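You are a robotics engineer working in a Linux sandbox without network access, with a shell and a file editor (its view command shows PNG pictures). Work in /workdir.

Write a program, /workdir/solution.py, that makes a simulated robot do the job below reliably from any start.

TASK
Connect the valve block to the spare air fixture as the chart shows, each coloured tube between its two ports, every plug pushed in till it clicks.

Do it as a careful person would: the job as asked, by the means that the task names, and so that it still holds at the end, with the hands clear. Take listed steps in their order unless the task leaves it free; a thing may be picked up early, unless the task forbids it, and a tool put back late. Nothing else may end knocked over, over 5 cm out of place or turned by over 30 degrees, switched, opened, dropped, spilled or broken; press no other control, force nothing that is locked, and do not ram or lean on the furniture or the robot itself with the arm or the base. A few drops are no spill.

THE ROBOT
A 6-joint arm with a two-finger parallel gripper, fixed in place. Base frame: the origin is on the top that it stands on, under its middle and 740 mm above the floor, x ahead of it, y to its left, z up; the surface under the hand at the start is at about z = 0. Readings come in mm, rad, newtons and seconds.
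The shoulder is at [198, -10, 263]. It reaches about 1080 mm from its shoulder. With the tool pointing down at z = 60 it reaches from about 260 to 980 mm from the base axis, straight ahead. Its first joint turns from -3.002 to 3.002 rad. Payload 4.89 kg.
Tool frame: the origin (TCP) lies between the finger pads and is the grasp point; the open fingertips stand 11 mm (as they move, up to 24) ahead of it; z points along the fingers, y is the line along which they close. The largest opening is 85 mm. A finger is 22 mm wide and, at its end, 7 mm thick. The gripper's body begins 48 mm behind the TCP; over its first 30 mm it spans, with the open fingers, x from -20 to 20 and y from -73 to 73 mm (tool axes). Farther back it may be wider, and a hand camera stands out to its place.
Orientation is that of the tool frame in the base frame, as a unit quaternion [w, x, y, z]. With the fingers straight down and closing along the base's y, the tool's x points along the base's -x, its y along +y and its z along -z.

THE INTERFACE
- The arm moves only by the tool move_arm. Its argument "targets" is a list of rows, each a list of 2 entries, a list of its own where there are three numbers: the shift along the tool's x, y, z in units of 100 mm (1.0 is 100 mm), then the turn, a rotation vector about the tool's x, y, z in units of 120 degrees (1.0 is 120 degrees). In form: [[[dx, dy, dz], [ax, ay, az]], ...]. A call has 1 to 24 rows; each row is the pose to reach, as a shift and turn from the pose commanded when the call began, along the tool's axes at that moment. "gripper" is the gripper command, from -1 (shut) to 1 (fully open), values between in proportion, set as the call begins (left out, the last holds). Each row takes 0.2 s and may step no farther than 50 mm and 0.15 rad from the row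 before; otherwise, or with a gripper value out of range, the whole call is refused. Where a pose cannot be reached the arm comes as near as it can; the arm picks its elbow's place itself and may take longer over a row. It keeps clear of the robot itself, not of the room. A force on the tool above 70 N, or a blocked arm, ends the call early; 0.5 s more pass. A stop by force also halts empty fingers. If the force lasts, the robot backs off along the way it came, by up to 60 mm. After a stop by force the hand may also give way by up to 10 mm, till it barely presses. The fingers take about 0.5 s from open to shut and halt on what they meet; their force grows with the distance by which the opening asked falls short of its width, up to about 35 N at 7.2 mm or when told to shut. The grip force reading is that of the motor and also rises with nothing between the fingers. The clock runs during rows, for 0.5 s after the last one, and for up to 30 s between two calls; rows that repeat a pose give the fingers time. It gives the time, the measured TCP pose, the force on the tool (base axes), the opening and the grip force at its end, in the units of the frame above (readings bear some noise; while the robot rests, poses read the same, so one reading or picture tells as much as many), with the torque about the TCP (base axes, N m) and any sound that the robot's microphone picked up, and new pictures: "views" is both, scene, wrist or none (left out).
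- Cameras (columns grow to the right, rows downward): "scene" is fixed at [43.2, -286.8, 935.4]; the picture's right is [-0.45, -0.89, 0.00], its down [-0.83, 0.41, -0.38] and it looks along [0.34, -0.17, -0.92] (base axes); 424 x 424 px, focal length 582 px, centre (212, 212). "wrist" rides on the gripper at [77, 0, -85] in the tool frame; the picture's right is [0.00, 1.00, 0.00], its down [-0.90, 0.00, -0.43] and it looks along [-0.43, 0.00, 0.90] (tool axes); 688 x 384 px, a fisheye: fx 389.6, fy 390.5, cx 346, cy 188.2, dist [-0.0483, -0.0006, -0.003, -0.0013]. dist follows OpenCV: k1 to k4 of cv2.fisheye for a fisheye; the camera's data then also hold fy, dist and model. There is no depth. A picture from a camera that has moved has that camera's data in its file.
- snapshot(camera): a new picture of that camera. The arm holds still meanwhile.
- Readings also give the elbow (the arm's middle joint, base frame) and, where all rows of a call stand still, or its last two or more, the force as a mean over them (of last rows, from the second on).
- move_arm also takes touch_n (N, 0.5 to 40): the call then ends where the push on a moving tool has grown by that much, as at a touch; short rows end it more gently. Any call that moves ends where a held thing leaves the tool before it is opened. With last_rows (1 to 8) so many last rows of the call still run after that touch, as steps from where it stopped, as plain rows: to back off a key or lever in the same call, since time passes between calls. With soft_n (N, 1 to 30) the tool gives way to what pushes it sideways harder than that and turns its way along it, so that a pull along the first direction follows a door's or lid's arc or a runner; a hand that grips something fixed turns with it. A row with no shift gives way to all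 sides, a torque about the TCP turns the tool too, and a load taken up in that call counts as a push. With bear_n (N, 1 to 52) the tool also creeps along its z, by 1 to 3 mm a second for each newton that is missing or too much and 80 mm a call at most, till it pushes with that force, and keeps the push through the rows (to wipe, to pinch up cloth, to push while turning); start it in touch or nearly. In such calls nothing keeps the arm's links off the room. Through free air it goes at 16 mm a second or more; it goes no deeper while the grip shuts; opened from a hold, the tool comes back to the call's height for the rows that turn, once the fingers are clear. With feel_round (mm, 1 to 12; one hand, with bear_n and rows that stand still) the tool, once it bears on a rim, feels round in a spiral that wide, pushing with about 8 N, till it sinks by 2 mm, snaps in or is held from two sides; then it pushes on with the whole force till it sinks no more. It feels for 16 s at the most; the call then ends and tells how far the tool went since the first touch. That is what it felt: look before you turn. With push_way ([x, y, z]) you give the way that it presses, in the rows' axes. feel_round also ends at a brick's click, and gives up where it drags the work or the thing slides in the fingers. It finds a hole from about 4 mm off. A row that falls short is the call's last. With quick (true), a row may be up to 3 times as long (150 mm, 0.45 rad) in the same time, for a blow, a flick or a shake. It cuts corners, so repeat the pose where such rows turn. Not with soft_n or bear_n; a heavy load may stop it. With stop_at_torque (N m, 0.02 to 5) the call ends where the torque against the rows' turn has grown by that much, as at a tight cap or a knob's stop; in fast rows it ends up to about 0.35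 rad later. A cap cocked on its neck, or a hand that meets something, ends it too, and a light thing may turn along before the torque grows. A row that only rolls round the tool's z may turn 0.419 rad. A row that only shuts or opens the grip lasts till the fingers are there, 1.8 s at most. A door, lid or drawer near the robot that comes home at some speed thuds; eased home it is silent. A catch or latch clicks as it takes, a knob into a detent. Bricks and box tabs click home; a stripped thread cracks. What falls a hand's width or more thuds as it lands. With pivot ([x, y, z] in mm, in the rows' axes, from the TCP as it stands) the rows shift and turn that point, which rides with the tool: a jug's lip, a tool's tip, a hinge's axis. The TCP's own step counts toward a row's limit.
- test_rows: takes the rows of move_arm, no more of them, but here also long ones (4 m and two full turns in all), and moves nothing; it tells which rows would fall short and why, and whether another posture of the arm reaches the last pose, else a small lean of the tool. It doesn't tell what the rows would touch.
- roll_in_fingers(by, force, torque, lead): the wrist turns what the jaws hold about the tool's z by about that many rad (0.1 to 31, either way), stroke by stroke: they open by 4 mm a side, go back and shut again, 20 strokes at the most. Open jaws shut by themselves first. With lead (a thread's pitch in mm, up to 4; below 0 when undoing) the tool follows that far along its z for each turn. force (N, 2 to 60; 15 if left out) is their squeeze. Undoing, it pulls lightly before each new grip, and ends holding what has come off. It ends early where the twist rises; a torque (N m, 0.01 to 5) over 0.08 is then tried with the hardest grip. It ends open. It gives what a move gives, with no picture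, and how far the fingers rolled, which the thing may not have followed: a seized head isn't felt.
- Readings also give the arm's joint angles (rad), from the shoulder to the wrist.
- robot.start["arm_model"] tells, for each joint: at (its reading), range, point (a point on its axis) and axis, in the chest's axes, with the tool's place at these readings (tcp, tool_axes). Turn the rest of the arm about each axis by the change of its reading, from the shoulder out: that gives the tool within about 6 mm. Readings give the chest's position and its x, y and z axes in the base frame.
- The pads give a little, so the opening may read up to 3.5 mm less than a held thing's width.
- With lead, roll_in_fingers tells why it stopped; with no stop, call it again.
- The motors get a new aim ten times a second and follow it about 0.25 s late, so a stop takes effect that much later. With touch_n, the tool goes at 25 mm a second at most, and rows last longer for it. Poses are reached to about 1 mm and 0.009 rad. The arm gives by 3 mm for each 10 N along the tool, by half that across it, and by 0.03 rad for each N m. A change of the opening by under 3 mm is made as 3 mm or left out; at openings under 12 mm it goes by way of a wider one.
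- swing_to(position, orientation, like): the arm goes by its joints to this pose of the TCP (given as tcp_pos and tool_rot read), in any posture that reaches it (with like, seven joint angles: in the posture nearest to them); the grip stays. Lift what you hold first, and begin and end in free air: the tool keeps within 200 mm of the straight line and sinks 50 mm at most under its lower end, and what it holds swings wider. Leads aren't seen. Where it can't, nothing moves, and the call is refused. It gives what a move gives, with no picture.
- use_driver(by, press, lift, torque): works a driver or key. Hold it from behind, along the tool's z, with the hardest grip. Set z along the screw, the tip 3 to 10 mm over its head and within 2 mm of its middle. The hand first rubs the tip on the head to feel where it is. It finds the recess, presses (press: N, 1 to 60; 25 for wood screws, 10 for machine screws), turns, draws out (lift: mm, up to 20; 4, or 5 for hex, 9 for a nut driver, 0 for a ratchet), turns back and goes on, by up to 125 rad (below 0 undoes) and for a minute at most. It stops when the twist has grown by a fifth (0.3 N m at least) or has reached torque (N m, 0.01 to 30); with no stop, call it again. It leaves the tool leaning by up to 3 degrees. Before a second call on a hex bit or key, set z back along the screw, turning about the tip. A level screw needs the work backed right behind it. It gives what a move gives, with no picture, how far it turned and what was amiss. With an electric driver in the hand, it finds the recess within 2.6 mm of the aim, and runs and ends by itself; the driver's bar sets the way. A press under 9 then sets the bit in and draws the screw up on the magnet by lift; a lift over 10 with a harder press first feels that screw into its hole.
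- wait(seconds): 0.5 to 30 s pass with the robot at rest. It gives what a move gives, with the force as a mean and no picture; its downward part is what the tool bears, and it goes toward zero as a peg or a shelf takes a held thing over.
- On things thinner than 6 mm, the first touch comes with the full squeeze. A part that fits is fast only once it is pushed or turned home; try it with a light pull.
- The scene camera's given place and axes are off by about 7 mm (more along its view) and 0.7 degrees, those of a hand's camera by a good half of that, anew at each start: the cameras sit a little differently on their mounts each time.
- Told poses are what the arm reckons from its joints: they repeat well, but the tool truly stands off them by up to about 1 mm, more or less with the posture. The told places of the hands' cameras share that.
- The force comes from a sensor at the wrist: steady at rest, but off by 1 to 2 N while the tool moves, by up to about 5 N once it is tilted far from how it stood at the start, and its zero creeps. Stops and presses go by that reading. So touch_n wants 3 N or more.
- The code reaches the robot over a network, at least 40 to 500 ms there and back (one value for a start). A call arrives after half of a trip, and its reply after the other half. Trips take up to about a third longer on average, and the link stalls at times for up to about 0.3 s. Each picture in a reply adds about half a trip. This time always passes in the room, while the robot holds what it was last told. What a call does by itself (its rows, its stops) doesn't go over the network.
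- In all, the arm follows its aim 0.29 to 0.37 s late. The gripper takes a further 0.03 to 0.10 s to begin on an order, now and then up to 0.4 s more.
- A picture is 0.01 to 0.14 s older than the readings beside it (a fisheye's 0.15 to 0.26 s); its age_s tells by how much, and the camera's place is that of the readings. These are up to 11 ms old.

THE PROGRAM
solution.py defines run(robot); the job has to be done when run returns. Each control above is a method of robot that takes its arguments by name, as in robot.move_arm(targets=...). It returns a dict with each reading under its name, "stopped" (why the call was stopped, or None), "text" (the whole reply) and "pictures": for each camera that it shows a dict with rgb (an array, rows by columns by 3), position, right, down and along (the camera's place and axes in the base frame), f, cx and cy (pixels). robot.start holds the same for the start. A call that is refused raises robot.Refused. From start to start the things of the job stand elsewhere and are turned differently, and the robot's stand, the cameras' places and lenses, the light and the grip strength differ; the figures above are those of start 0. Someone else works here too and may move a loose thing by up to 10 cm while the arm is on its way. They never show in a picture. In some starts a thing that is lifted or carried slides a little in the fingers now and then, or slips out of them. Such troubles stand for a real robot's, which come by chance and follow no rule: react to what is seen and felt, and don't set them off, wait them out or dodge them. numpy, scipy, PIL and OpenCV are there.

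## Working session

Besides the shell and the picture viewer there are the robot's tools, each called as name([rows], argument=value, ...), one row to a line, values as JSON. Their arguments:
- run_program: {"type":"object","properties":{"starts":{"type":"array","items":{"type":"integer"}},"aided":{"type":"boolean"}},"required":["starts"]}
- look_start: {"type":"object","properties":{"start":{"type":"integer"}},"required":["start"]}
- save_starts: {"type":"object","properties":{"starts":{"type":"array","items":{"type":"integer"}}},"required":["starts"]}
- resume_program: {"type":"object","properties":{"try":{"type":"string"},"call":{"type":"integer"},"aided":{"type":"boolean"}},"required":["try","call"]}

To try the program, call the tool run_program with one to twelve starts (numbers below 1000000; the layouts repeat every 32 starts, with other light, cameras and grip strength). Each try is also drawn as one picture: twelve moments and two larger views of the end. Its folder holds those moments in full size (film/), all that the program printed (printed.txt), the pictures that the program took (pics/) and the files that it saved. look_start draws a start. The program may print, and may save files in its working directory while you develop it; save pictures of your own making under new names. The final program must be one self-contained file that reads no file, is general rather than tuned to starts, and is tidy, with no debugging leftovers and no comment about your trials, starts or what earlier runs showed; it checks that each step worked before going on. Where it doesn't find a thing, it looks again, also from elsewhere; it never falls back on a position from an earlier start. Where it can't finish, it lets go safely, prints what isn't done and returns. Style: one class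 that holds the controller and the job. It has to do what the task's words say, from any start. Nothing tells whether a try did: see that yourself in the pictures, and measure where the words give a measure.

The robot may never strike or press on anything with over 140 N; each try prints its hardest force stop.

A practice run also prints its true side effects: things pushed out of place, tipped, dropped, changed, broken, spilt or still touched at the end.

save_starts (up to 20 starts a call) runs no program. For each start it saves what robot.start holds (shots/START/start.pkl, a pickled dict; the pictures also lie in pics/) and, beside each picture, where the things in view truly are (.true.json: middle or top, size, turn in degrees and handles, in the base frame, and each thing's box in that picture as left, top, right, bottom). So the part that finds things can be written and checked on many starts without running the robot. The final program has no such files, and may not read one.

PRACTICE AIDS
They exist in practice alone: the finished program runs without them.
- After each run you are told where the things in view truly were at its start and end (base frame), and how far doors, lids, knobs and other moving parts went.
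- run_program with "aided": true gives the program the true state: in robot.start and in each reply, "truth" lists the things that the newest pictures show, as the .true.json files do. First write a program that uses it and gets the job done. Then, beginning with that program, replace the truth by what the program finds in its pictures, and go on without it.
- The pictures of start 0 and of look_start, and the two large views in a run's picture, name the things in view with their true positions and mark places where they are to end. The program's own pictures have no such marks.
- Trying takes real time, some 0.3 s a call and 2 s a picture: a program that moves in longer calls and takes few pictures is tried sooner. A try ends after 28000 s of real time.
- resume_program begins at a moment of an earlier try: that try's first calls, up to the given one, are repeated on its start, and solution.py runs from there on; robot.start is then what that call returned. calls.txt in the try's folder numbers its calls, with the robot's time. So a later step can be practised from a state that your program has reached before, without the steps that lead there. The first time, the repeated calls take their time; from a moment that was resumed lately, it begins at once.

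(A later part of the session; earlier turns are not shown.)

```bash
cd /workdir; wc -l main.py dev.py; sed -n 1,330p main.py
```

```text
  980 main.py
  101 dev.py
 1081 total
"""Connects a valve block to an air fixture with five coloured tubes, as the chart behind them shows.

Lengths are in mm and angles in degrees. A hand pose is (position, (azimuth, lean, roll)): the azimuth
points to the side that carries the camera, and a positive lean tips the hand's body to that side.
A plug is (x, y, z, azimuth, dip): the middle of its sleeve and the way in which its tip points.
"""
from itertools import cycle, product
from types import SimpleNamespace

import cv2
import numpy as np
from scipy import ndimage
from scipy.optimize import least_squares, linear_sum_assignment
from scipy.spatial.transform import Rotation

UP = np.array([0.0, 0.0, 1.0])
FLIP = np.diag([1.0, -1.0, -1.0])
CAMERA_AT = np.array([77.0, 0.0, -85.0])
CAMERA_AIM = np.array([-0.35, 0.0, 0.937])
SAFE_Z = 230.0
# Stretched arm, its sideways offset, the link between the first two wrist joints, wrist to grasp point.
ARM_LENGTH, ARM_OFFSET, WRIST_LINK, HAND_LENGTH = 805.0, 134.0, 100.0, 242.0
# Far corner of the robot's own stand, and the bearing beyond which the arm comes near the mast on it.
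STAND, MAST_BEARING = np.array([155.0, 215.0, 102.0]), -80.0

FIXTURE, VALVE = 0, 1
PITCH = 36.0
PORT_Z = 54.0
SEATED_DEPTH = 13.0
# For each fixture port, from straight ahead: where the free end of its tube is laid, and how the hand is turned to plug it.
SIDES, HAND_TURNS = (52.0, 56.0, 66.0, -52.0, -42.0), (15.0, 20.0, 50.0, -18.0, -15.0)
# Block, from and to across its row of ports, half length, height.
BOXES = ((FIXTURE, -101, 18, 100, 11), (FIXTURE, -91, -47, 85, 32), (FIXTURE, -30, 18, 90, 37),
         (VALVE, -33, 61, 115, 10), (VALVE, -33, 18, 94, 41), (VALVE, 18, 60, 82, 41))
PLUG_ROWS = ((FIXTURE, -8, 8, 80, 80), (VALVE, -8, 8, 80, 84))
CHART_FOOT, CHART_RUN, CHART_TOP, CHART_HALF = 134.0, 146.0, 265.0, 215.0

COLOURS = ('red', 'blue', 'yellow', 'black', 'white')
HUES = {'red': (1.0, -0.13), 'blue': (-0.57, 0.43), 'yellow': (0.13, -0.95)}
SLEEVE = 28.0
FEEL = 20.0
PLUG_WIDTH, TUBE_WIDTH = 13.0, 6.0
# Stem, body and tube of a plug: from and to behind the tip, radius.
PLUG_PARTS = ((0.0, 14.0, 2.5), (14.0, 38.7, 6.5), (38.0, 99.0, 3.0))
# Spots on and round a plug that tell it from other things: behind the tip, beside the axis, their worth where they can't be told.
PROBES = {'sleeve': ((22, 26, 30, 34), (-4.3, 4.3), 0.5), 'beside sleeve': ((20, 25, 30, 35), (-9.5, 9.5), 0.2),
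          'tube': ((45, 49, 53, 57, 61), (0.0,), 0.7), 'beside tube': ((44, 49, 54), (-6.5, 6.5), 0.1),
          'nut': ((16.5,), (-3.0, 0.0, 3.0), 0.7), 'beside stem': ((4, 9), (-6.0, 6.0), 0.1), 'ahead': ((-6, -11, -16), (0.0,), 0.15)}


def unit(v):
    return v / np.linalg.norm(v, axis=-1, keepdims=True)


def ramp(x, low, high):
    return np.clip((x - low) / (high - low), 0.0, 1.0)


def pointing(azimuth, dip=0.0):
    a, e = np.radians(azimuth), np.radians(dip)
    return np.stack(np.broadcast_arrays(np.cos(a) * np.cos(e), np.sin(a) * np.cos(e), -np.sin(e)), -1)


def bearing(v):
    return float(np.degrees(np.arctan2(v[1], v[0])))


def nearest_turn(angle, to):
    return to + (angle - to + 180.0) % 360.0 - 180.0


def within_wrist_range(azimuth, place):
    return nearest_turn(azimuth, bearing(place) + 165.0)


def frame(angles):
    return Rotation.from_euler('ZYX', angles, degrees=True).as_matrix() @ FLIP


def angles_of(rot):
    return Rotation.from_matrix(rot @ FLIP).as_euler('ZYX', degrees=True)


def at_height(place, z):
    return np.array([place[0], place[1], z])


def level_grid(centre, half, cell):
    g = np.arange(-int(half / cell), int(half / cell) + 1) * cell
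    return np.stack(np.broadcast_arrays(centre[0] + g[None, :], centre[1] + g[:, None], centre[2]), -1)


def view_of(target, azimuth, lean, distance):
    angles = np.array([within_wrist_range(azimuth, target), lean, 0.0])
    return target - frame(angles) @ (CAMERA_AT + distance * CAMERA_AIM), angles


class TubeFitter:
    def __init__(self, robot):
        self.robot = robot
        self.now = robot.start
        self.shoulder = self.now['chest position'] + np.dot(self.now['arm_model']['point'][0], self.now['chest axes'])
        self.mount = np.zeros(6)
        self.ports = None
        self.ahead = 0.0
        self.chart_side = None
        self.held = None
        self.last_seen = {}
        self.lanes = {}
        self.missed = []
        self.seated = set()

    # ---- moving the arm

    @property
    def pos(self):
        return np.array(self.now['tcp_pos'], float)

    @property
    def rot(self):
        return Rotation.from_quat(np.roll(self.now['tool_rot'], -1)).as_matrix()

    @property
    def angles(self):
        angles, joints = angles_of(self.rot), np.degrees(self.now['joint angles'])
        angles[0] = nearest_turn(angles[0], 180.0 + joints[0] - joints[6])
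        return angles

    def too_far(self, pose):
        axis = frame(pose[1])[:, 2]
        wrist = pose[0] - HAND_LENGTH * axis - self.shoulder
        hinge = pointing(bearing(wrist) + np.degrees(np.arccos(min(ARM_OFFSET / np.hypot(*wrist[:2]), 1.0))))
        return np.linalg.norm(wrist - ARM_OFFSET * hinge - WRIST_LINK * unit(np.cross(axis, hinge))) > ARM_LENGTH

    def drawn_in(self, pose):
        inward = -4.0 * pointing(bearing(pose[0] - self.shoulder))
        nearer = ((pose[0] + k * inward, pose[1]) for k in range(80))
        return next((other for other in nearer if not self.too_far(other)), pose)

    def between(self, stops, step, turn):
        """Poses in short steps through the stops, drawn in towards the shoulder where the arm is too short."""
        poses, (p0, a0) = [], (self.pos, self.angles)
        for p1, a1 in map(self.drawn_in, stops):
            count = int(max(np.linalg.norm(p1 - p0) / step, np.abs(a1 - a0).sum() / turn)) + 1
            poses += [(p0 + (p1 - p0) * t, a0 + (a1 - a0) * t) for t in np.arange(1, count + 1) / count]
            p0, a0 = p1, a1
        return [self.drawn_in(pose) for pose in poses]

    def rows(self, poses):
        here, rot, turn, rows = self.pos, self.rot, np.zeros(3), []
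        for place, angles in poses:
            short = Rotation.from_matrix(rot.T @ frame(angles)).as_rotvec(degrees=True)
            long = short - 360.0 * unit(short + 1e-9)
            turn = short if np.linalg.norm(short - turn) < np.linalg.norm(long - turn) else long
            rows.append([(rot.T @ (place - here) / 100.0).tolist(), (turn / 120.0).tolist()])
        return rows

    def reachable(self, stops):
        paths = (self.between(stops, 4.0 * turn, turn) for turn in (25.0, 45.0, 90.0))
        try:
            return 'fall short' not in self.robot.test_rows(targets=self.rows(next((p for p in paths if len(p) <= 24), [])))['text']
        except self.robot.Refused:
            return False

    def move(self, stops, step=34.0, turn=7.0, rest=0, opening=None, **options):
        """Goes through the stops in straight lines; False where that was cut short."""
        poses = self.between(stops, step, turn)
        poses += poses[-1:] * rest
        if opening is not None:
            options['gripper'] = min(opening / 42.5 - 1.0, 1.0)
        while poses:
            self.now = self.robot.move_arm(targets=self.rows(poses[:24]), **options)
            poses = poses[24:]
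            if self.now['stopped'] or 'out of reach' in self.now['text']:
                return False
        return True

    def grip(self, opening):
        self.move([(self.pos, self.angles)], rest=1, opening=opening)

    def way_up(self):
        """Clear of everything on the table, with the hand nearly upright."""
        if self.pos[2] > SAFE_Z - 15.0 and np.abs(self.angles[1:]).max() < 20.0:
            return []
        return [(at_height(self.pos, max(self.pos[2], SAFE_Z)), self.angles * [1.0, 0.3, 0.0])]

    def leave_mast(self):
        """Turns the arm as a whole away from the mast, since it can't fold beside it, and rises."""
        offset = self.pos - self.shoulder
        turns = np.linspace(0.0, max(MAST_BEARING - bearing(offset), 0.0), 4)[1:]
        stops = [(self.shoulder + Rotation.from_euler('z', turn, degrees=True).apply(offset), self.angles + [turn, 0.0, 0.0]) for turn in turns]
        self.move(stops + [(at_height(stops[-1][0], max(self.pos[2], 330.0)), stops[-1][1])], opening=85.0)

    def let_go(self):
        """Opens a little, draws the fingers off the tube and rises."""
        self.grip(21.0)
        self.held = None
        self.move([(self.pos - 35.0 * self.rot[:, 2], self.angles)], step=15.0)
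        self.move(self.way_up())

    # ---- the room round the blocks

    def beside(self, block, across, along, z):
        return at_height(self.ports[block, 2] + across * pointing(self.ahead) + along * pointing(self.ahead + 90.0), z)

    def room_for(self, pose, opening):
        """The least distance between the hand in this pose and the table, the stand, the blocks or the chart."""
        half = opening / 2.0
        fingers = [(x, side * y, z, 0.0) for x in (-11, 11) for side in (-1, 1)
                   for y, z in ((6.5, 24), (half + 7, 24), (half + 9, 5), (half + 16, -12))]
        knuckles = [(0, side * y, z, 16) for side in (-1, 1) for y, z in ((half + 22, -28), (55, -58))]
        body = [(0, 0, -70, 32), (77, 0, -85, 26), (0, 0, -115, 42), (0, 0, -165, 50), (0, 0, -215, 55), (0, 0, -260, 58)]
        balls = np.array(fingers + knuckles + body, float)
        points = pose[0] + balls[:, :3] @ frame(pose[1]).T
        local = (points - self.ports[:, 2, None] * [1, 1, 0]) @ np.array([pointing(self.ahead), pointing(self.ahead + 90.0), UP]).T
        gaps = [points[:, 2], np.linalg.norm(np.maximum(np.abs(points) - STAND, 0.0), axis=1) - 22.0]
        for block, near, far, length, top in BOXES + PLUG_ROWS:
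            u, v, z = local[block].T
            gaps.append(np.linalg.norm(np.maximum([near - u, u - far, np.abs(v) - length, z - top], 0.0), axis=0) - 1.0)
        u, v, z = local[VALVE].T
        front = ((CHART_FOOT - u) * CHART_TOP + z * CHART_RUN) / np.hypot(CHART_RUN, CHART_TOP)
        aside = -1.0 if self.chart_side is None else np.abs(v - self.chart_side) - CHART_HALF
        gaps.append(np.maximum(np.maximum(front, z - CHART_TOP), aside) - 6.0)
        return float((np.min(gaps, 0) - balls[:, 3]).min())

    # ---- cameras

    def camera(self, picture, mount=None):
        mount = self.mount if mount is None else mount
        axes = np.array([picture['right'], picture['down'], picture['along']], float)
        if picture.get('model') != 'fisheye':
            return np.asarray(picture['position'], float), axes
        turn = Rotation.from_rotvec(mount[3:], degrees=True).as_matrix()
        return picture['position'] + mount[:3] @ axes, turn.T @ axes

    def project(self, picture, points, mount=None):
        place, axes = self.camera(picture, mount)
        c = (points - place) @ axes.T
        if picture.get('model') == 'fisheye':
            side = np.maximum(np.hypot(c[..., 0], c[..., 1]), 1e-9)
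            theta = np.arctan2(side, c[..., 2])
            scale = theta * np.polyval(np.r_[picture['dist'][::-1], 1.0], theta ** 2) / side
        else:
            scale = 1.0 / np.maximum(c[..., 2], 1e-3)
        pixels = np.stack([picture['cx'] + picture['f'] * c[..., 0] * scale,
                           picture['cy'] + picture.get('fy', picture['f']) * c[..., 1] * scale], -1)
        pixels[c[..., 2] < 10.0] = -99.0
        return pixels

    def sample(self, picture, image, points):
        pixels = self.project(picture, points).astype(np.float32).reshape(-1, points.shape[-2], 2)
        return cv2.remap(image, pixels, None, cv2.INTER_LINEAR).reshape(points.shape[:-1] + image.shape[2:])

    def snap(self):
        picture = dict(self.robot.snapshot(camera='wrist')['pictures']['wrist'])
        picture['hand'] = (self.pos, self.rot, self.now['finger_gap'])
        return picture

    def snap_from(self, pose):
        """A picture from this pose, or None where the hand can't get there."""
        return self.snap() if self.move(self.way_up() + [pose], rest=1, opening=85.0) else None

    def look(self, spot, azimuth, distance):
        """Three pictures of a spot from above, spread across the given azimuth."""
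        spreads = ((-170, 0, 170), (-250, -85, 85), (-85, 85, 250), (-250, -125, 0), (0, 125, 250))
        for turn, spread, tilt in product((0.0, 180.0, 25.0, -25.0), spreads, (0.0, 15.0, -15.0, 30.0)):
            rot = Rotation.from_rotvec(tilt * pointing(bearing(spot) - 90.0), degrees=True).as_matrix() @ frame((azimuth + turn, -12.0, 0.0))
            place, angles = spot - rot @ (CAMERA_AT + distance * CAMERA_AIM), angles_of(rot)
            place[2], angles[0] = max(place[2], SAFE_Z), within_wrist_range(angles[0], spot)
            poses = [(place + shift * pointing(azimuth + turn + 90.0), angles) for shift in spread]
            poses = min(poses, poses[::-1], key=lambda row: np.linalg.norm(row[0][0] - self.pos))
            if all(not self.too_far(pose) and self.room_for(pose, 85.0) > 10.0 for pose in poses) and self.reachable(self.way_up() + poses):
                return [picture for picture in map(self.snap_from, poses) if picture is not None]
        return []

    @staticmethod
    def colours(picture):
        """How much each pixel has each tube's colour, and how much it differs from the mat."""
        tone = np.log(cv2.GaussianBlur(picture['rgb'].astype(np.float32), (0, 0), 0.6) + 8.0)
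        hue, light = tone[..., [0, 2]] - tone[..., 1:2], tone.mean(2)
        mat = (hue.sum(2) < -0.25) & (np.abs(hue[..., 0] - hue[..., 1]) < 0.35) & (light > 3.8)
        mat |= mat.sum() < 500
        hue = hue - np.median(hue[mat], axis=0)
        off = np.linalg.norm(hue, axis=2)
        bare = (mat & (off < 0.07)).astype(np.float32)
        light = light - ((cv2.GaussianBlur(light * bare, (0, 0), 14) + 0.02 * np.median(light[mat]))
                         / (cv2.GaussianBlur(bare, (0, 0), 14) + 0.02))
        grey = np.float32([0.19, 0.15])
        tint = hue - grey
        strength = np.linalg.norm(tint, axis=2)
        own = {'black': ramp(strength, 0.4, 0.28) * ramp(4.0 * np.minimum(hue @ unit(grey), 0.05) - light, 0.4, 0.8),
               'white': ramp(strength, 0.2, 0.1) * ramp(light, -0.35, 0.0)}
        for colour, ideal in HUES.items():
            along = tint @ unit(np.float32(ideal))
            own[colour] = ramp(along / np.linalg.norm(ideal), 0.2, 0.65) * ramp(along / (strength + 1e-3), 0.7, 0.88)
        return own, np.maximum(ramp(off, 0.08, 0.17), ramp(light, -0.55, -0.9))

    def fixed_things(self, picture):
        """Which pixels show the blocks or the chart."""
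        place, axes = self.camera(picture)
        height, width = picture['rgb'].shape[:2]
        rows, cols = np.mgrid[0.5:height:2, 0.5:width:2]
        flat = np.dstack([(cols - picture['cx']) / picture['f'], (rows - picture['cy']) / picture['fy']]) + 1e-9
        theta = np.linspace(0.0, 1.5, 100)
        angle = np.interp(np.linalg.norm(flat, axis=2, keepdims=True), theta * np.polyval(np.r_[picture['dist'][::-1], 1.0], theta ** 2), theta)
        rays = np.dstack([unit(flat) * np.sin(angle), np.cos(angle)]) @ axes
        level = np.array([pointing(self.ahead), pointing(self.ahead + 90.0), UP])
        slope = unit(CHART_RUN * level[0] + CHART_TOP * UP)
        solids = [(self.beside(block, 0.0, 0.0, 0.0), level, (near, -length, 0.0), (far, length, top)) for block, near, far, length, top in BOXES]
        solids.append((self.beside(VALVE, CHART_FOOT, self.chart_side, 0.0), np.array([slope, level[1], np.cross(slope, level[1])]),
                       (0.0, -CHART_HALF, -3.0), (np.hypot(CHART_RUN, CHART_TOP), CHART_HALF, 3.0)))
        hit = np.zeros(rows.shape, bool)
        for origin, sides, low, high in solids:
            ends = (np.array([low, high]) + [[-1.5], [1.5]] - sides @ (place - origin))[..., None, None] / np.tensordot(sides, rays, (1, 2))
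            hit |= ends.min(0).max(0).clip(0.0) < ends.max(0).min(0)
        return hit.repeat(2, 0).repeat(2, 1)[:height, :width]

    def maps(self, picture):
        """For each colour an image of four layers: has that colour, can be told by it, is a loose thing, has the mat behind it."""
        if 'maps' not in picture:
            own, thing = self.colours(picture)
            pos, rot, gap = picture['hand']
            reach = 24.0 - 13.0 * (gap / 85.0) ** 2.3
            (left, top), (right, _) = self.project(picture, pos + np.array([[11, -gap / 2, reach], [11, gap / 2, reach]]) @ rot.T)
            rows, cols = np.indices(thing.shape)
            past_fingers = (rows < top - 6) | ((cols > left + 6) & (cols < right - 6))
            free = past_fingers & ~self.fixed_things(picture)
            told = {colour: past_fingers if colour in HUES else free for colour in COLOURS}
            picture['maps'] = {colour: np.dstack([own[colour] * told[colour], told[colour], thing * free, free]).astype(np.float32)
                               for colour in COLOURS}
```

```bash
cd /workdir; sed -n 330,700p main.py
```

```text
                               for colour in COLOURS}
        return picture['maps']

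    def gather(self, picture, colour, points):
        return self.sample(picture, self.maps(picture)[colour], points)

    # ---- finding the ports and reading the chart

    def find_rows(self, picture):
        """Two parallel rows of five blue collars, roughly, or None."""
        place, axes = self.camera(picture)
        if axes[2, 2] > -0.1:
            return None
        cell = 1.5
        grid = level_grid(place + axes[2] * (PORT_Z - place[2]) / axes[2, 2], 450.0, cell)
        tone = np.log(picture['rgb'].astype(np.float32) + 12.0)
        blue = tone[..., 2] - 0.5 * (tone[..., 0] + tone[..., 1])
        top = self.sample(picture, blue - np.median(blue) - 0.1, grid).clip(0.0, 0.5)
        radius = np.linalg.norm(level_grid(np.zeros(3), 16.0, cell), axis=-1)
        ring, halo = (radius > 3.5) & (radius < 7.5), (radius > 11.0) & (radius < 16.0)
        kernel = (ring / ring.sum() - 2.5 * halo / halo.sum()).astype(np.float32)
        score = cv2.GaussianBlur(cv2.filter2D(top, -1, kernel), (0, 0), 1.0)
        peaks = (score == ndimage.maximum_filter(score, 9)) & (score > 0.03)
        spots, weights = grid[peaks], np.minimum(score[peaks], 0.2)
        lines = []
        for i, j in zip(*np.triu_indices(len(spots), 1)):
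            if abs(np.linalg.norm(spots[i] - spots[j]) - 4 * PITCH) < 14.0:
                line = np.linspace(spots[i], spots[j], 5)
                misses = np.linalg.norm(line[:, None] - spots[None], axis=2)
                hits = misses.min(1) < 4.0
                if hits.sum() >= 4:
                    lines.append((weights[misses.argmin(1)][hits].sum(), line))
        best, pair = 0.0, None
        for i, j in zip(*np.triu_indices(len(lines), 1)):
            (wa, a), (wb, b) = lines[i], lines[j]
            along, offset = unit(a[4] - a[0]), b[2] - a[2]
            parallel = along @ unit(b[4] - b[0])
            if abs(parallel) > 0.9 and abs(along @ offset) < 60.0 and 60.0 < np.linalg.norm(offset) < 200.0 and wa + wb > best:
                best, pair = wa + wb, np.array([a, b if parallel > 0 else b[::-1]])
        return pair

    def bore_pixel(self, picture, port, search):
        """Where the picture shows the middle of the bore next to this place, or None."""
        cell = 0.4
        rgb = self.sample(picture, picture['rgb'].astype(np.float32), level_grid(port, search + 6.4, cell))
        radius = np.linalg.norm(level_grid(np.zeros(3), 6.4, cell), axis=-1)
        collar = np.clip(radius - 2.8, 0.0, 1.0).astype(np.float32)
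        mask = (radius < 6.2).astype(np.float32)
        score = np.nan_to_num(cv2.matchTemplate(rgb[..., 2], collar, cv2.TM_CCOEFF_NORMED, mask=mask), posinf=0, neginf=0)
        blue = cv2.matchTemplate(rgb[..., 2] - rgb[..., 0], collar * mask / (collar * mask).sum(), cv2.TM_CCORR)
        row, col = np.unravel_index(np.argmax(score * (blue > 0.5 * blue.max())), score.shape)
        if score[row, col] < 0.8 or blue[row, col] < 10.0 or min(row, col) < 1 or max(row, col) > len(score) - 2:
            return None
        shift = [0.5 * (a - c) / min(a - 2 * b + c, -1e-9)
                 for a, b, c in (score[row, col - 1:col + 2], score[row - 1:row + 2, col])]
        offset = (np.array([col, row]) + shift - (len(score) - 1) / 2) * cell
        return self.project(picture, port + np.r_[offset, 0.0])

    def calibrate(self, pictures, rows):
        """Fits the ten ports together with the camera's seat on the hand; None where the fit is poor."""
        ports, mount = rows.reshape(-1, 3), self.mount
        for search in (16.0, 3.0):
            seen = []
            for picture in pictures:
                pixels = [self.bore_pixel(picture, port, search) for port in ports]
                found = [i for i, pixel in enumerate(pixels) if pixel is not None]
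                if found:
                    seen.append((picture, found, np.array([pixels[i] for i in found])))

            def misfit(x):
                where = x[6:].reshape(-1, 3)
                parts = [(self.project(picture, where[found], x[:6]) - pixels).ravel() for picture, found, pixels in seen]
                even = np.diff(where.reshape(2, 5, 3), 2, axis=1).ravel()
                return np.concatenate(parts + [2.0 * even, x[:3] / 12.0, x[3:6] / 1.2])

            fit = least_squares(misfit, np.r_[self.mount, ports.ravel()], loss='soft_l1', f_scale=0.5)
            self.mount, ports = fit.x[:6], fit.x[6:].reshape(-1, 3)
        count = sum(len(found) for _, found, _ in seen)
        if count < 30 or np.median(np.abs(fit.fun[:2 * count])) > 0.5:
            self.mount = mount
            return None
        return ports.reshape(2, 5, 3)

    def survey(self):
        """Finds the ports. The valve block has the higher row; ports count from the left as seen from the fixture."""
        self.leave_mast()
        rows = self.find_rows(self.robot.start['pictures']['scene'])
        below = at_height(self.pos, PORT_Z)
        spots = [] if rows is None else [rows.mean((0, 1))] * 2
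        spots += [below + [x, y, 0.0] for x in (170.0, 0.0, 340.0) for y in (0.0, 170.0, -170.0)]
        for spot in spots:
            first = self.snap_from(view_of(spot, 180.0, -22.0, 370.0))
            rows = None if first is None else self.find_rows(first)
            if rows is None:
                continue
            views = ((235, 5, 215), (180, 25, 230), (135, -30, 230), (90, 0, 260), (20, -15, 250))
            pictures = [first] + [self.snap_from(view_of(rows.mean((0, 1)), *view)) for view in views]
            ports = self.calibrate([picture for picture in pictures if picture is not None], rows)
            if ports is not None:
                ports = ports[np.argsort(ports[..., 2].mean(1))]
                along = (ports[:, 0] - ports[:, 4]).sum(0)
                self.ports = ports if np.cross(ports[VALVE, 2] - ports[FIXTURE, 2], along)[2] > 0 else ports[:, ::-1]
                self.ahead = bearing((self.ports[:, 0] - self.ports[:, 4]).sum(0)) - 90.0
                return True
        return False

    def chart_in(self, picture):
        """Reads which colour leaves each place on the chart's two dark bands: {colour: (fixture port, valve port)} or None."""
        slope, left = unit(CHART_RUN * pointing(self.ahead) + CHART_TOP * UP), pointing(self.ahead + 90.0)
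        ups, sides = np.mgrid[-60.0:360.0, 420.0:-420.0:-1.0]
        points = self.beside(VALVE, CHART_FOOT, 0.0, 0.0) + ups[..., None] * slope + sides[..., None] * left
        flat = {colour: self.sample(picture, image.astype(np.float32), points) for colour, image in self.colours(picture)[0].items()}
        dark = cv2.morphologyEx((flat['black'] > 0.4).astype(np.uint8), cv2.MORPH_CLOSE, np.ones((1, 25), np.uint8))
        dark = cv2.morphologyEx(dark, cv2.MORPH_OPEN, np.ones((9, 101), np.uint8))
        labels, count = ndimage.label(dark)
        bands = [np.argwhere(labels == label) for label in range(1, count + 1)]
        bands = sorted((band for band in bands if 280 < np.ptp(band[:, 1]) < 480 and np.ptp(band[:, 0]) < 110), key=lambda band: band[:, 0].mean())
        if len(bands) != 2:
            return None
        slots = []
        for band, inward in zip(bands, (1, -1)):
            shares = np.zeros((5, 5))
            for slot in range(5):
                col = int(band[:, 1].min() + (0.1 + 0.2 * slot) * np.ptp(band[:, 1]))
                row = inward * (inward * band[np.abs(band[:, 1] - col) < 25, 0]).max() + inward * 10
                shares[:4, slot] = [flat[colour][row - 3:row + 4, col - 12:col + 13].mean() for colour in COLOURS[:4]]
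            order = linear_sum_assignment(-shares)[1]
            if shares[range(4), order[:4]].min() < 0.25:
                return None
            slots.append(order)
        self.chart_side = float(sides[0, (bands[0][:, 1].min() + bands[0][:, 1].max()) // 2])
        return {colour: (int(f), int(v)) for colour, f, v in zip(COLOURS, *slots)}

    def read_chart(self):
        for along, (lean, distance) in product((-40.0, 80.0, -160.0), ((22.0, 420.0), (10.0, 380.0))):
            target = self.beside(VALVE, CHART_FOOT + 0.6 * CHART_RUN, along, 0.6 * CHART_TOP)
            picture = self.snap_from(view_of(target, self.ahead + 180.0, lean, distance))
            chart = None if picture is None else self.chart_in(picture)
            if chart:
                return chart
        return None

    # ---- finding plugs

    def facing(self, picture, plug, back, side):
        """Points on the plane through the plug's axis that faces the camera."""
        way = pointing(plug[..., 3], plug[..., 4])
        across = unit(np.cross(way, plug[..., :3] - self.camera(picture)[0]))
        return plug[..., None, :3] + way[..., None, :] * (SLEEVE - back[:, None]) + across[..., None, :] * side[:, None]

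    def likeness(self, pictures, colour, plug):
        """From 0 to 1, how well the pictures show a plug of this colour there; takes many plugs at once."""
        spots = [(name, s, w) for name, (backs, sides, _) in PROBES.items() for s in backs for w in sides]
        names, back, side = (np.array(column) for column in zip(*spots))
        total, count = 0.0, 0.0
        for picture in pictures:
            got, part = self.gather(picture, colour, self.facing(picture, plug, back, side)), {}
            for name, (_, _, unknown) in PROBES.items():
                shown, told = np.moveaxis(got[..., names == name, :].mean(-2), -1, 0)[2 * (name == 'nut'):][:2]
                doubt = 0.5 * (1.0 - told)
                part[name] = (shown + doubt * unknown) / (told + doubt)
            score = ((part['sleeve'] - part['beside sleeve']).clip(0) * (part['tube'] - part['beside tube']).clip(0) ** 0.5
                     * (1 - part['beside stem']) * (1 - 0.7 * part['ahead']) * (0.5 + 0.5 * part['nut']))
            weight = ramp(got[..., names == 'sleeve', 1].mean(-1), 0.4, 0.8)
            total, count = total + score * weight, count + weight
        return total / np.maximum(count, 1.7)

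    def fit_plug(self, pictures, colour, plug, lying=False):
        """Moves a plug till its outline matches the pictures."""
        back, side = (g.ravel() for g in np.meshgrid(np.arange(5.0, 56.0), np.arange(-10.0, 10.1)))
        for blur in (1.0, 0.5):
            views = []
            for picture in pictures:
                points, place = self.facing(picture, plug, back, side), self.camera(picture)[0]
                own, told, thing, free = self.gather(picture, colour, points).T
                views.append((place, unit(points - place), np.where(back > 23, own, thing), np.where(back > 23, told > 0.99, 0.5 * (free > 0.99))))

            def misfit(x):
                way, parts = pointing(*x[3:]), []
                for place, rays, shown, weight in views:
                    origin, cos = place - x[:3] - SLEEVE * way, -rays @ way
                    nearest = origin + rays * ((-(origin @ way) * cos - rays @ origin) / (1.0001 - cos ** 2))[:, None]
                    s, sin = -nearest @ way, np.sqrt(1.0001 - cos ** 2)
                    w = np.sqrt(np.maximum((nearest ** 2).sum(1) - s ** 2, 0.0))
                    outside = np.min([np.maximum(w - r, (np.abs(s - (a + b) / 2) - (b - a) / 2) * sin
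                                                 - np.sqrt(np.maximum(r * r - w * w, 0.0)) * np.abs(cos))
                                      for a, b, r in PLUG_PARTS], 0)
                    parts.append(weight * (0.5 - 0.5 * np.tanh(0.5 * outside / blur) - shown))
                return np.concatenate(parts + [[50.0 * lying * (x[2] - 6.2), 20.0 * lying * x[4]], 0.02 * (x - plug)])

            plug = least_squares(misfit, plug, x_scale=[1, 1, 1, 3, 3], max_nfev=15).x
        if not lying and (plug[2] < 5.0 or (plug[2] < 7.5 and abs(plug[4]) < 6.0)):
            return self.fit_plug(pictures, colour, plug, lying=True)
        # The bend of the tube behind a plug that slopes down makes its outline look steeper than it is.
        plug[4] -= 3.0 * ramp(plug[4], 10.0, 25.0)
        floating = plug[2] - SLEEVE * np.sin(np.radians(plug[4])) - 2.5 * np.cos(np.radians(plug[4]))
        if plug[4] > 12.0 and floating < 2.5:
            plug[2] -= floating
        return plug

    def find_plugs(self, pictures, colour, centre, half, top):
        """The plugs of this colour in a square round the centre, up to a height; the clearest first."""
        if len(pictures) < 2:
            return []
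        cell = 2.0
        radius = np.linalg.norm(level_grid(np.zeros(3), 16.0, cell), axis=-1)
        rim, halo = (radius > 2.5) & (radius < 6.0), (radius > 11.0) & (radius < 16.5)
        kernel = (rim / rim.sum() - halo / halo.sum()).astype(np.float32)
        grids = np.array([level_grid(at_height(centre, z), half, cell) for z in np.arange(6.5, top, 6.0)])
        layers = (sum(self.gather(picture, colour, grid) for picture in pictures) for grid in grids)
        blobs = np.array([cv2.filter2D((got[..., 0] / np.maximum(got[..., 1], 2.0)) ** 2, -1, kernel) for got in layers])
        peaks = (blobs == ndimage.maximum_filter(blobs, (3, 5, 5))) & (blobs > 0.15)
        turns = np.array(list(product(np.arange(0.0, 360.0, 10.0), np.arange(-15.0, min(top, 80.0), 15.0))))
        guesses = []
        for spot in grids[peaks][np.argsort(-blobs[peaks])[:60]]:
            plugs = np.vstack([np.c_[spot + slide * pointing(*turns.T), turns] for slide in (-4.0, 0.0, 4.0)])
            scores = self.likeness(pictures, colour, plugs)
            guesses.append((scores.max(), plugs[scores.argmax()]))
        tried, found = [], []
        for score, guess in sorted(guesses, key=lambda guess: -guess[0])[:8]:
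            if score > 0.12 and all(np.linalg.norm(guess[:3] - other[:3]) > 12.0 for other in tried):
                plug = self.fit_plug(pictures, colour, guess, lying=top < 15.0)
                tried += [guess, plug]
                found.append((self.likeness(pictures, colour, plug), plug))
        plugs = []
        for score, plug in sorted(found, key=lambda fit: -fit[0]):
            if score > 0.35 and abs(plug[4]) < 80.0 and all(np.linalg.norm(plug[:3] - other[:3]) > 12.0 for other in plugs):
                plugs.append(plug)
        return plugs

    def measure(self, colour, plug):
        """Looks at a plug from both its sides: (plug, pictures), or None where it isn't there any more."""
        pictures = self.look(plug[:3], plug[3], 315.0)
        plugs = self.find_plugs(pictures, colour, plug[:3], 40.0, plug[2] + 25.0)
        return (plugs[0], pictures) if plugs else None

    def trace(self, pictures, colour, plug):
        """Follows a lying tube back from its plug: some spots on it, each given as a plug is."""
        place, azimuth, spots = at_height(plug[:3] - 15.0 * pointing(plug[3]), TUBE_WIDTH / 2.0), plug[3], []
        for _ in range(5):
            turns = azimuth + np.arange(-24.0, 25.0, 2.0)
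            lines = place - np.arange(4.0, 30.0, 2.0)[:, None] * pointing(turns)[:, None]
            own, told = np.moveaxis(sum(self.gather(picture, colour, lines) for picture in pictures).sum(1)[:, :2], 1, 0)
            shares = ndimage.gaussian_filter1d(own / np.maximum(told, 20.0), 2.0)
            if shares.max() < 0.35:
                break
            azimuth = turns[shares.argmax()]
            place = place - 20.0 * pointing(azimuth)
            spots.append(np.r_[place, azimuth, 0.0])
        return spots[1:]

    def free_lanes(self, pictures, colour):
        """Where beside the blocks this tube can be laid, the emptiest place first; what no picture shows counts as crowded."""
        def crowding(lane):
            points = np.array([self.beside(FIXTURE, u, lane + v, 4.0) for u in np.r_[-160:-90:5, -90:200:20] for v in range(-30, 31, 4)])
            own, _, thing, free = np.array([self.gather(picture, colour, points) for picture in pictures]).T
            return np.mean(((thing * (1.0 - own)).sum(1) + 0.05) / (free.sum(1) + 0.2))

        return sorted(np.r_[150.0:280.0:20.0, -150.0:-320.0:-20.0], key=crowding)

    # ---- taking hold

    def clutter(self, pictures, pose, width, opening):
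        """How much of the room that the fingers need shows as taken in every picture."""
        cells = np.array(list(product((-11, -4, 4, 11), np.linspace(width / 2 + 3.0, opening / 2 + 7.5, 4), (23, 16, 9, 2))))
        points = pose[0] + np.vstack([cells, cells * [1, -1, 1]]) @ frame(pose[1]).T
        points[:, 2] = np.maximum(points[:, 2], 3.0)
        layers = np.array([self.gather(picture, 'red', points) for picture in pictures])
        return float((layers[..., 2] + 1.0 - layers[..., 1]).min(0).sum())

    def approach(self, pose):
        """The way down to a grasp, ending where the plug is about to pass between the fingers."""
        place, angles = pose
        across = frame(angles)[:, 1]
        hover = place + 25.0 * unit(UP - across[2] * across)
        return self.way_up() + [(at_height(hover, max(SAFE_Z, place[2] + 90.0)), angles * [1.0, 0.5, 0.5]),
                                (hover + 45.0 * UP, angles), (hover, angles)]

    def plan_grasp(self, plug, pictures, slants, tied=False, width=PLUG_WIDTH):
        """The freest grasp in reach, or None. The slant lies between fingers and plug; below 0 the camera is on the tube's side."""
        options, skews = [], (0.0, 12.0, -12.0, 22.0) if tied else (0.0,)
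        missed = [grasp.kind for grasp in self.missed if np.linalg.norm(grasp.plug[:3] - plug[:3]) < 15.0]
        depths = (10.0, 7.5, 5.3) if width == PLUG_WIDTH else (2.2,)
        for (rank, slant), spin, skew, tight, depth in product(enumerate(slants), (0, 15, -15, 30, -30), skews, (False, True), depths):
            opening = width + (6.0 if tight else 11.0)
            sin, cos = np.sin(np.radians(slant)), np.cos(np.radians(slant))
            inward = min(11.0, depth / max(abs(cos), 1e-6) / 2.0)
            sleeve = np.array([(inward - 11.0) * np.sign(sin * cos), 0.0, 24.0 - (depth - inward * abs(cos)) / abs(sin)])
            azimuth = nearest_turn(plug[3], self.ahead) + skew
            way, unspun = pointing(azimuth, plug[4]), self.attitude(slant, azimuth, plug[4])
            rot = Rotation.from_rotvec(spin * way, degrees=True).as_matrix() @ frame(unspun)
            place, angles = plug[:3] - rot @ sleeve, angles_of(rot)
            angles[0] = within_wrist_range(angles[0], place)
            if (tied and abs(angles[0] - unspun[0]) > 180.0) or (skew and tight):
                continue
            if all(not self.too_far(pose) and self.room_for(pose, opening) > 0.5 for pose in self.approach((place, angles))[-2:] + [(place, angles)]):
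                clutter = self.clutter(pictures, (place, angles), width, opening)
                cost = clutter + 0.8 * rank + abs(spin) / 20.0 + abs(skew) / 10.0 + (10.0 - depth) / 4.0 + 0.6 * tight
                cost += sum(2.0 + 2.0 * (kind == (slant, spin, skew)) for kind in missed)
                options.append(SimpleNamespace(cost=cost, clutter=clutter, plug=plug, slant=slant, kind=(slant, spin, skew), opening=opening,
                                               width=width, depth=depth, pose=(place, angles), tip=plug[:3] + SLEEVE * way))
        beyond_reach = set()
        for grasp in sorted(options, key=lambda grasp: grasp.cost):
            if grasp.kind not in beyond_reach and self.reachable(self.approach(grasp.pose) + [grasp.pose]):
                return grasp
            beyond_reach.add(grasp.kind)
        return None

    def holding(self):
        return self.held is not None and 1.5 < self.now['finger_gap'] < PLUG_WIDTH + 3.0

    def holding_plug(self):
        return self.holding() and self.now['finger_gap'] > PLUG_WIDTH - 3.0

    def still_there(self, colour, grasp):
        picture = self.snap()
        back, side = (g.ravel() for g in np.meshgrid(PROBES['sleeve'][0], np.array([-1.0, 1.0]) * (grasp.width / 2.0 - 2.2)))
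        own, told = self.gather(picture, colour, self.facing(picture, grasp.plug, back, side)).sum(0)[:2]
        return own >= 0.25 * told

    def shut_on(self, tip, slant, width):
        self.grip(0.0)
        self.held = SimpleNamespace(tip=self.rot.T @ (tip - self.pos) * [1, 0, 1], slant=slant)
        return self.holding_plug() if width == PLUG_WIDTH else self.holding()

    def take(self, colour, grasp):
        """Checks that the plug is still there, comes down on it and shuts; the hand is up again where that fails."""
        way = self.approach(grasp.pose)
        if self.move(way, rest=1, opening=grasp.opening) and self.still_there(colour, grasp):
            self.move([grasp.pose], step=4.0, rest=1, touch_n=10.0)
            if np.linalg.norm(self.pos - grasp.pose[0]) < max(grasp.depth - 3.0, 1.8):
                if self.shut_on(grasp.tip, grasp.slant, grasp.width):
                    return True
                self.grip(grasp.opening)
            self.move(way[-1:], step=10.0)
        self.missed.append(grasp)
        self.move(self.way_up())
        return False

    @staticmethod
    def attitude(slant, azimuth, dip):
        lean = dip + abs(slant) - 90.0
        return np.array([azimuth, lean, 0.0] if slant > 0 else [azimuth + 180.0, -lean, 0.0])

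    @property
    def tip(self):
        return self.pos + self.rot @ self.held.tip

    @property
    def heading(self):
        return self.angles[0] - 180.0 * (self.held.slant < 0)

    def carrying(self, tip, azimuth, dip):
        """The hand pose that puts the held plug's tip there, pointing that way."""
        angles = self.attitude(self.held.slant, azimuth, dip)
        return tip - frame(angles) @ self.held.tip, angles

    def carry(self, stops, step=20.0):
        return self.holding() and self.move(stops, step=step) and self.holding()

    def put_down(self, dip=0.0):
        """Lowers the held plug till it is just over whatever lies below, and lets go."""
        if self.holding() and self.tip[2] > 20.0:
            self.move([self.carrying(at_height(self.tip, 14.0), self.heading, dip)], step=5.0, touch_n=5.0)
        self.let_go()

    def raise_tube(self):
        """Peels a loose tube off the table till it hangs from the held plug."""
        tip, azimuth, upright = self.tip, self.heading, 90.0 - abs(self.held.slant)
        back = -pointing(azimuth)
        routes = [[self.carrying(tip + 40.0 * UP, azimuth, 0.0), self.carrying(tip + 120.0 * UP + 0.3 * run * back, azimuth, 0.3 * upright),
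```

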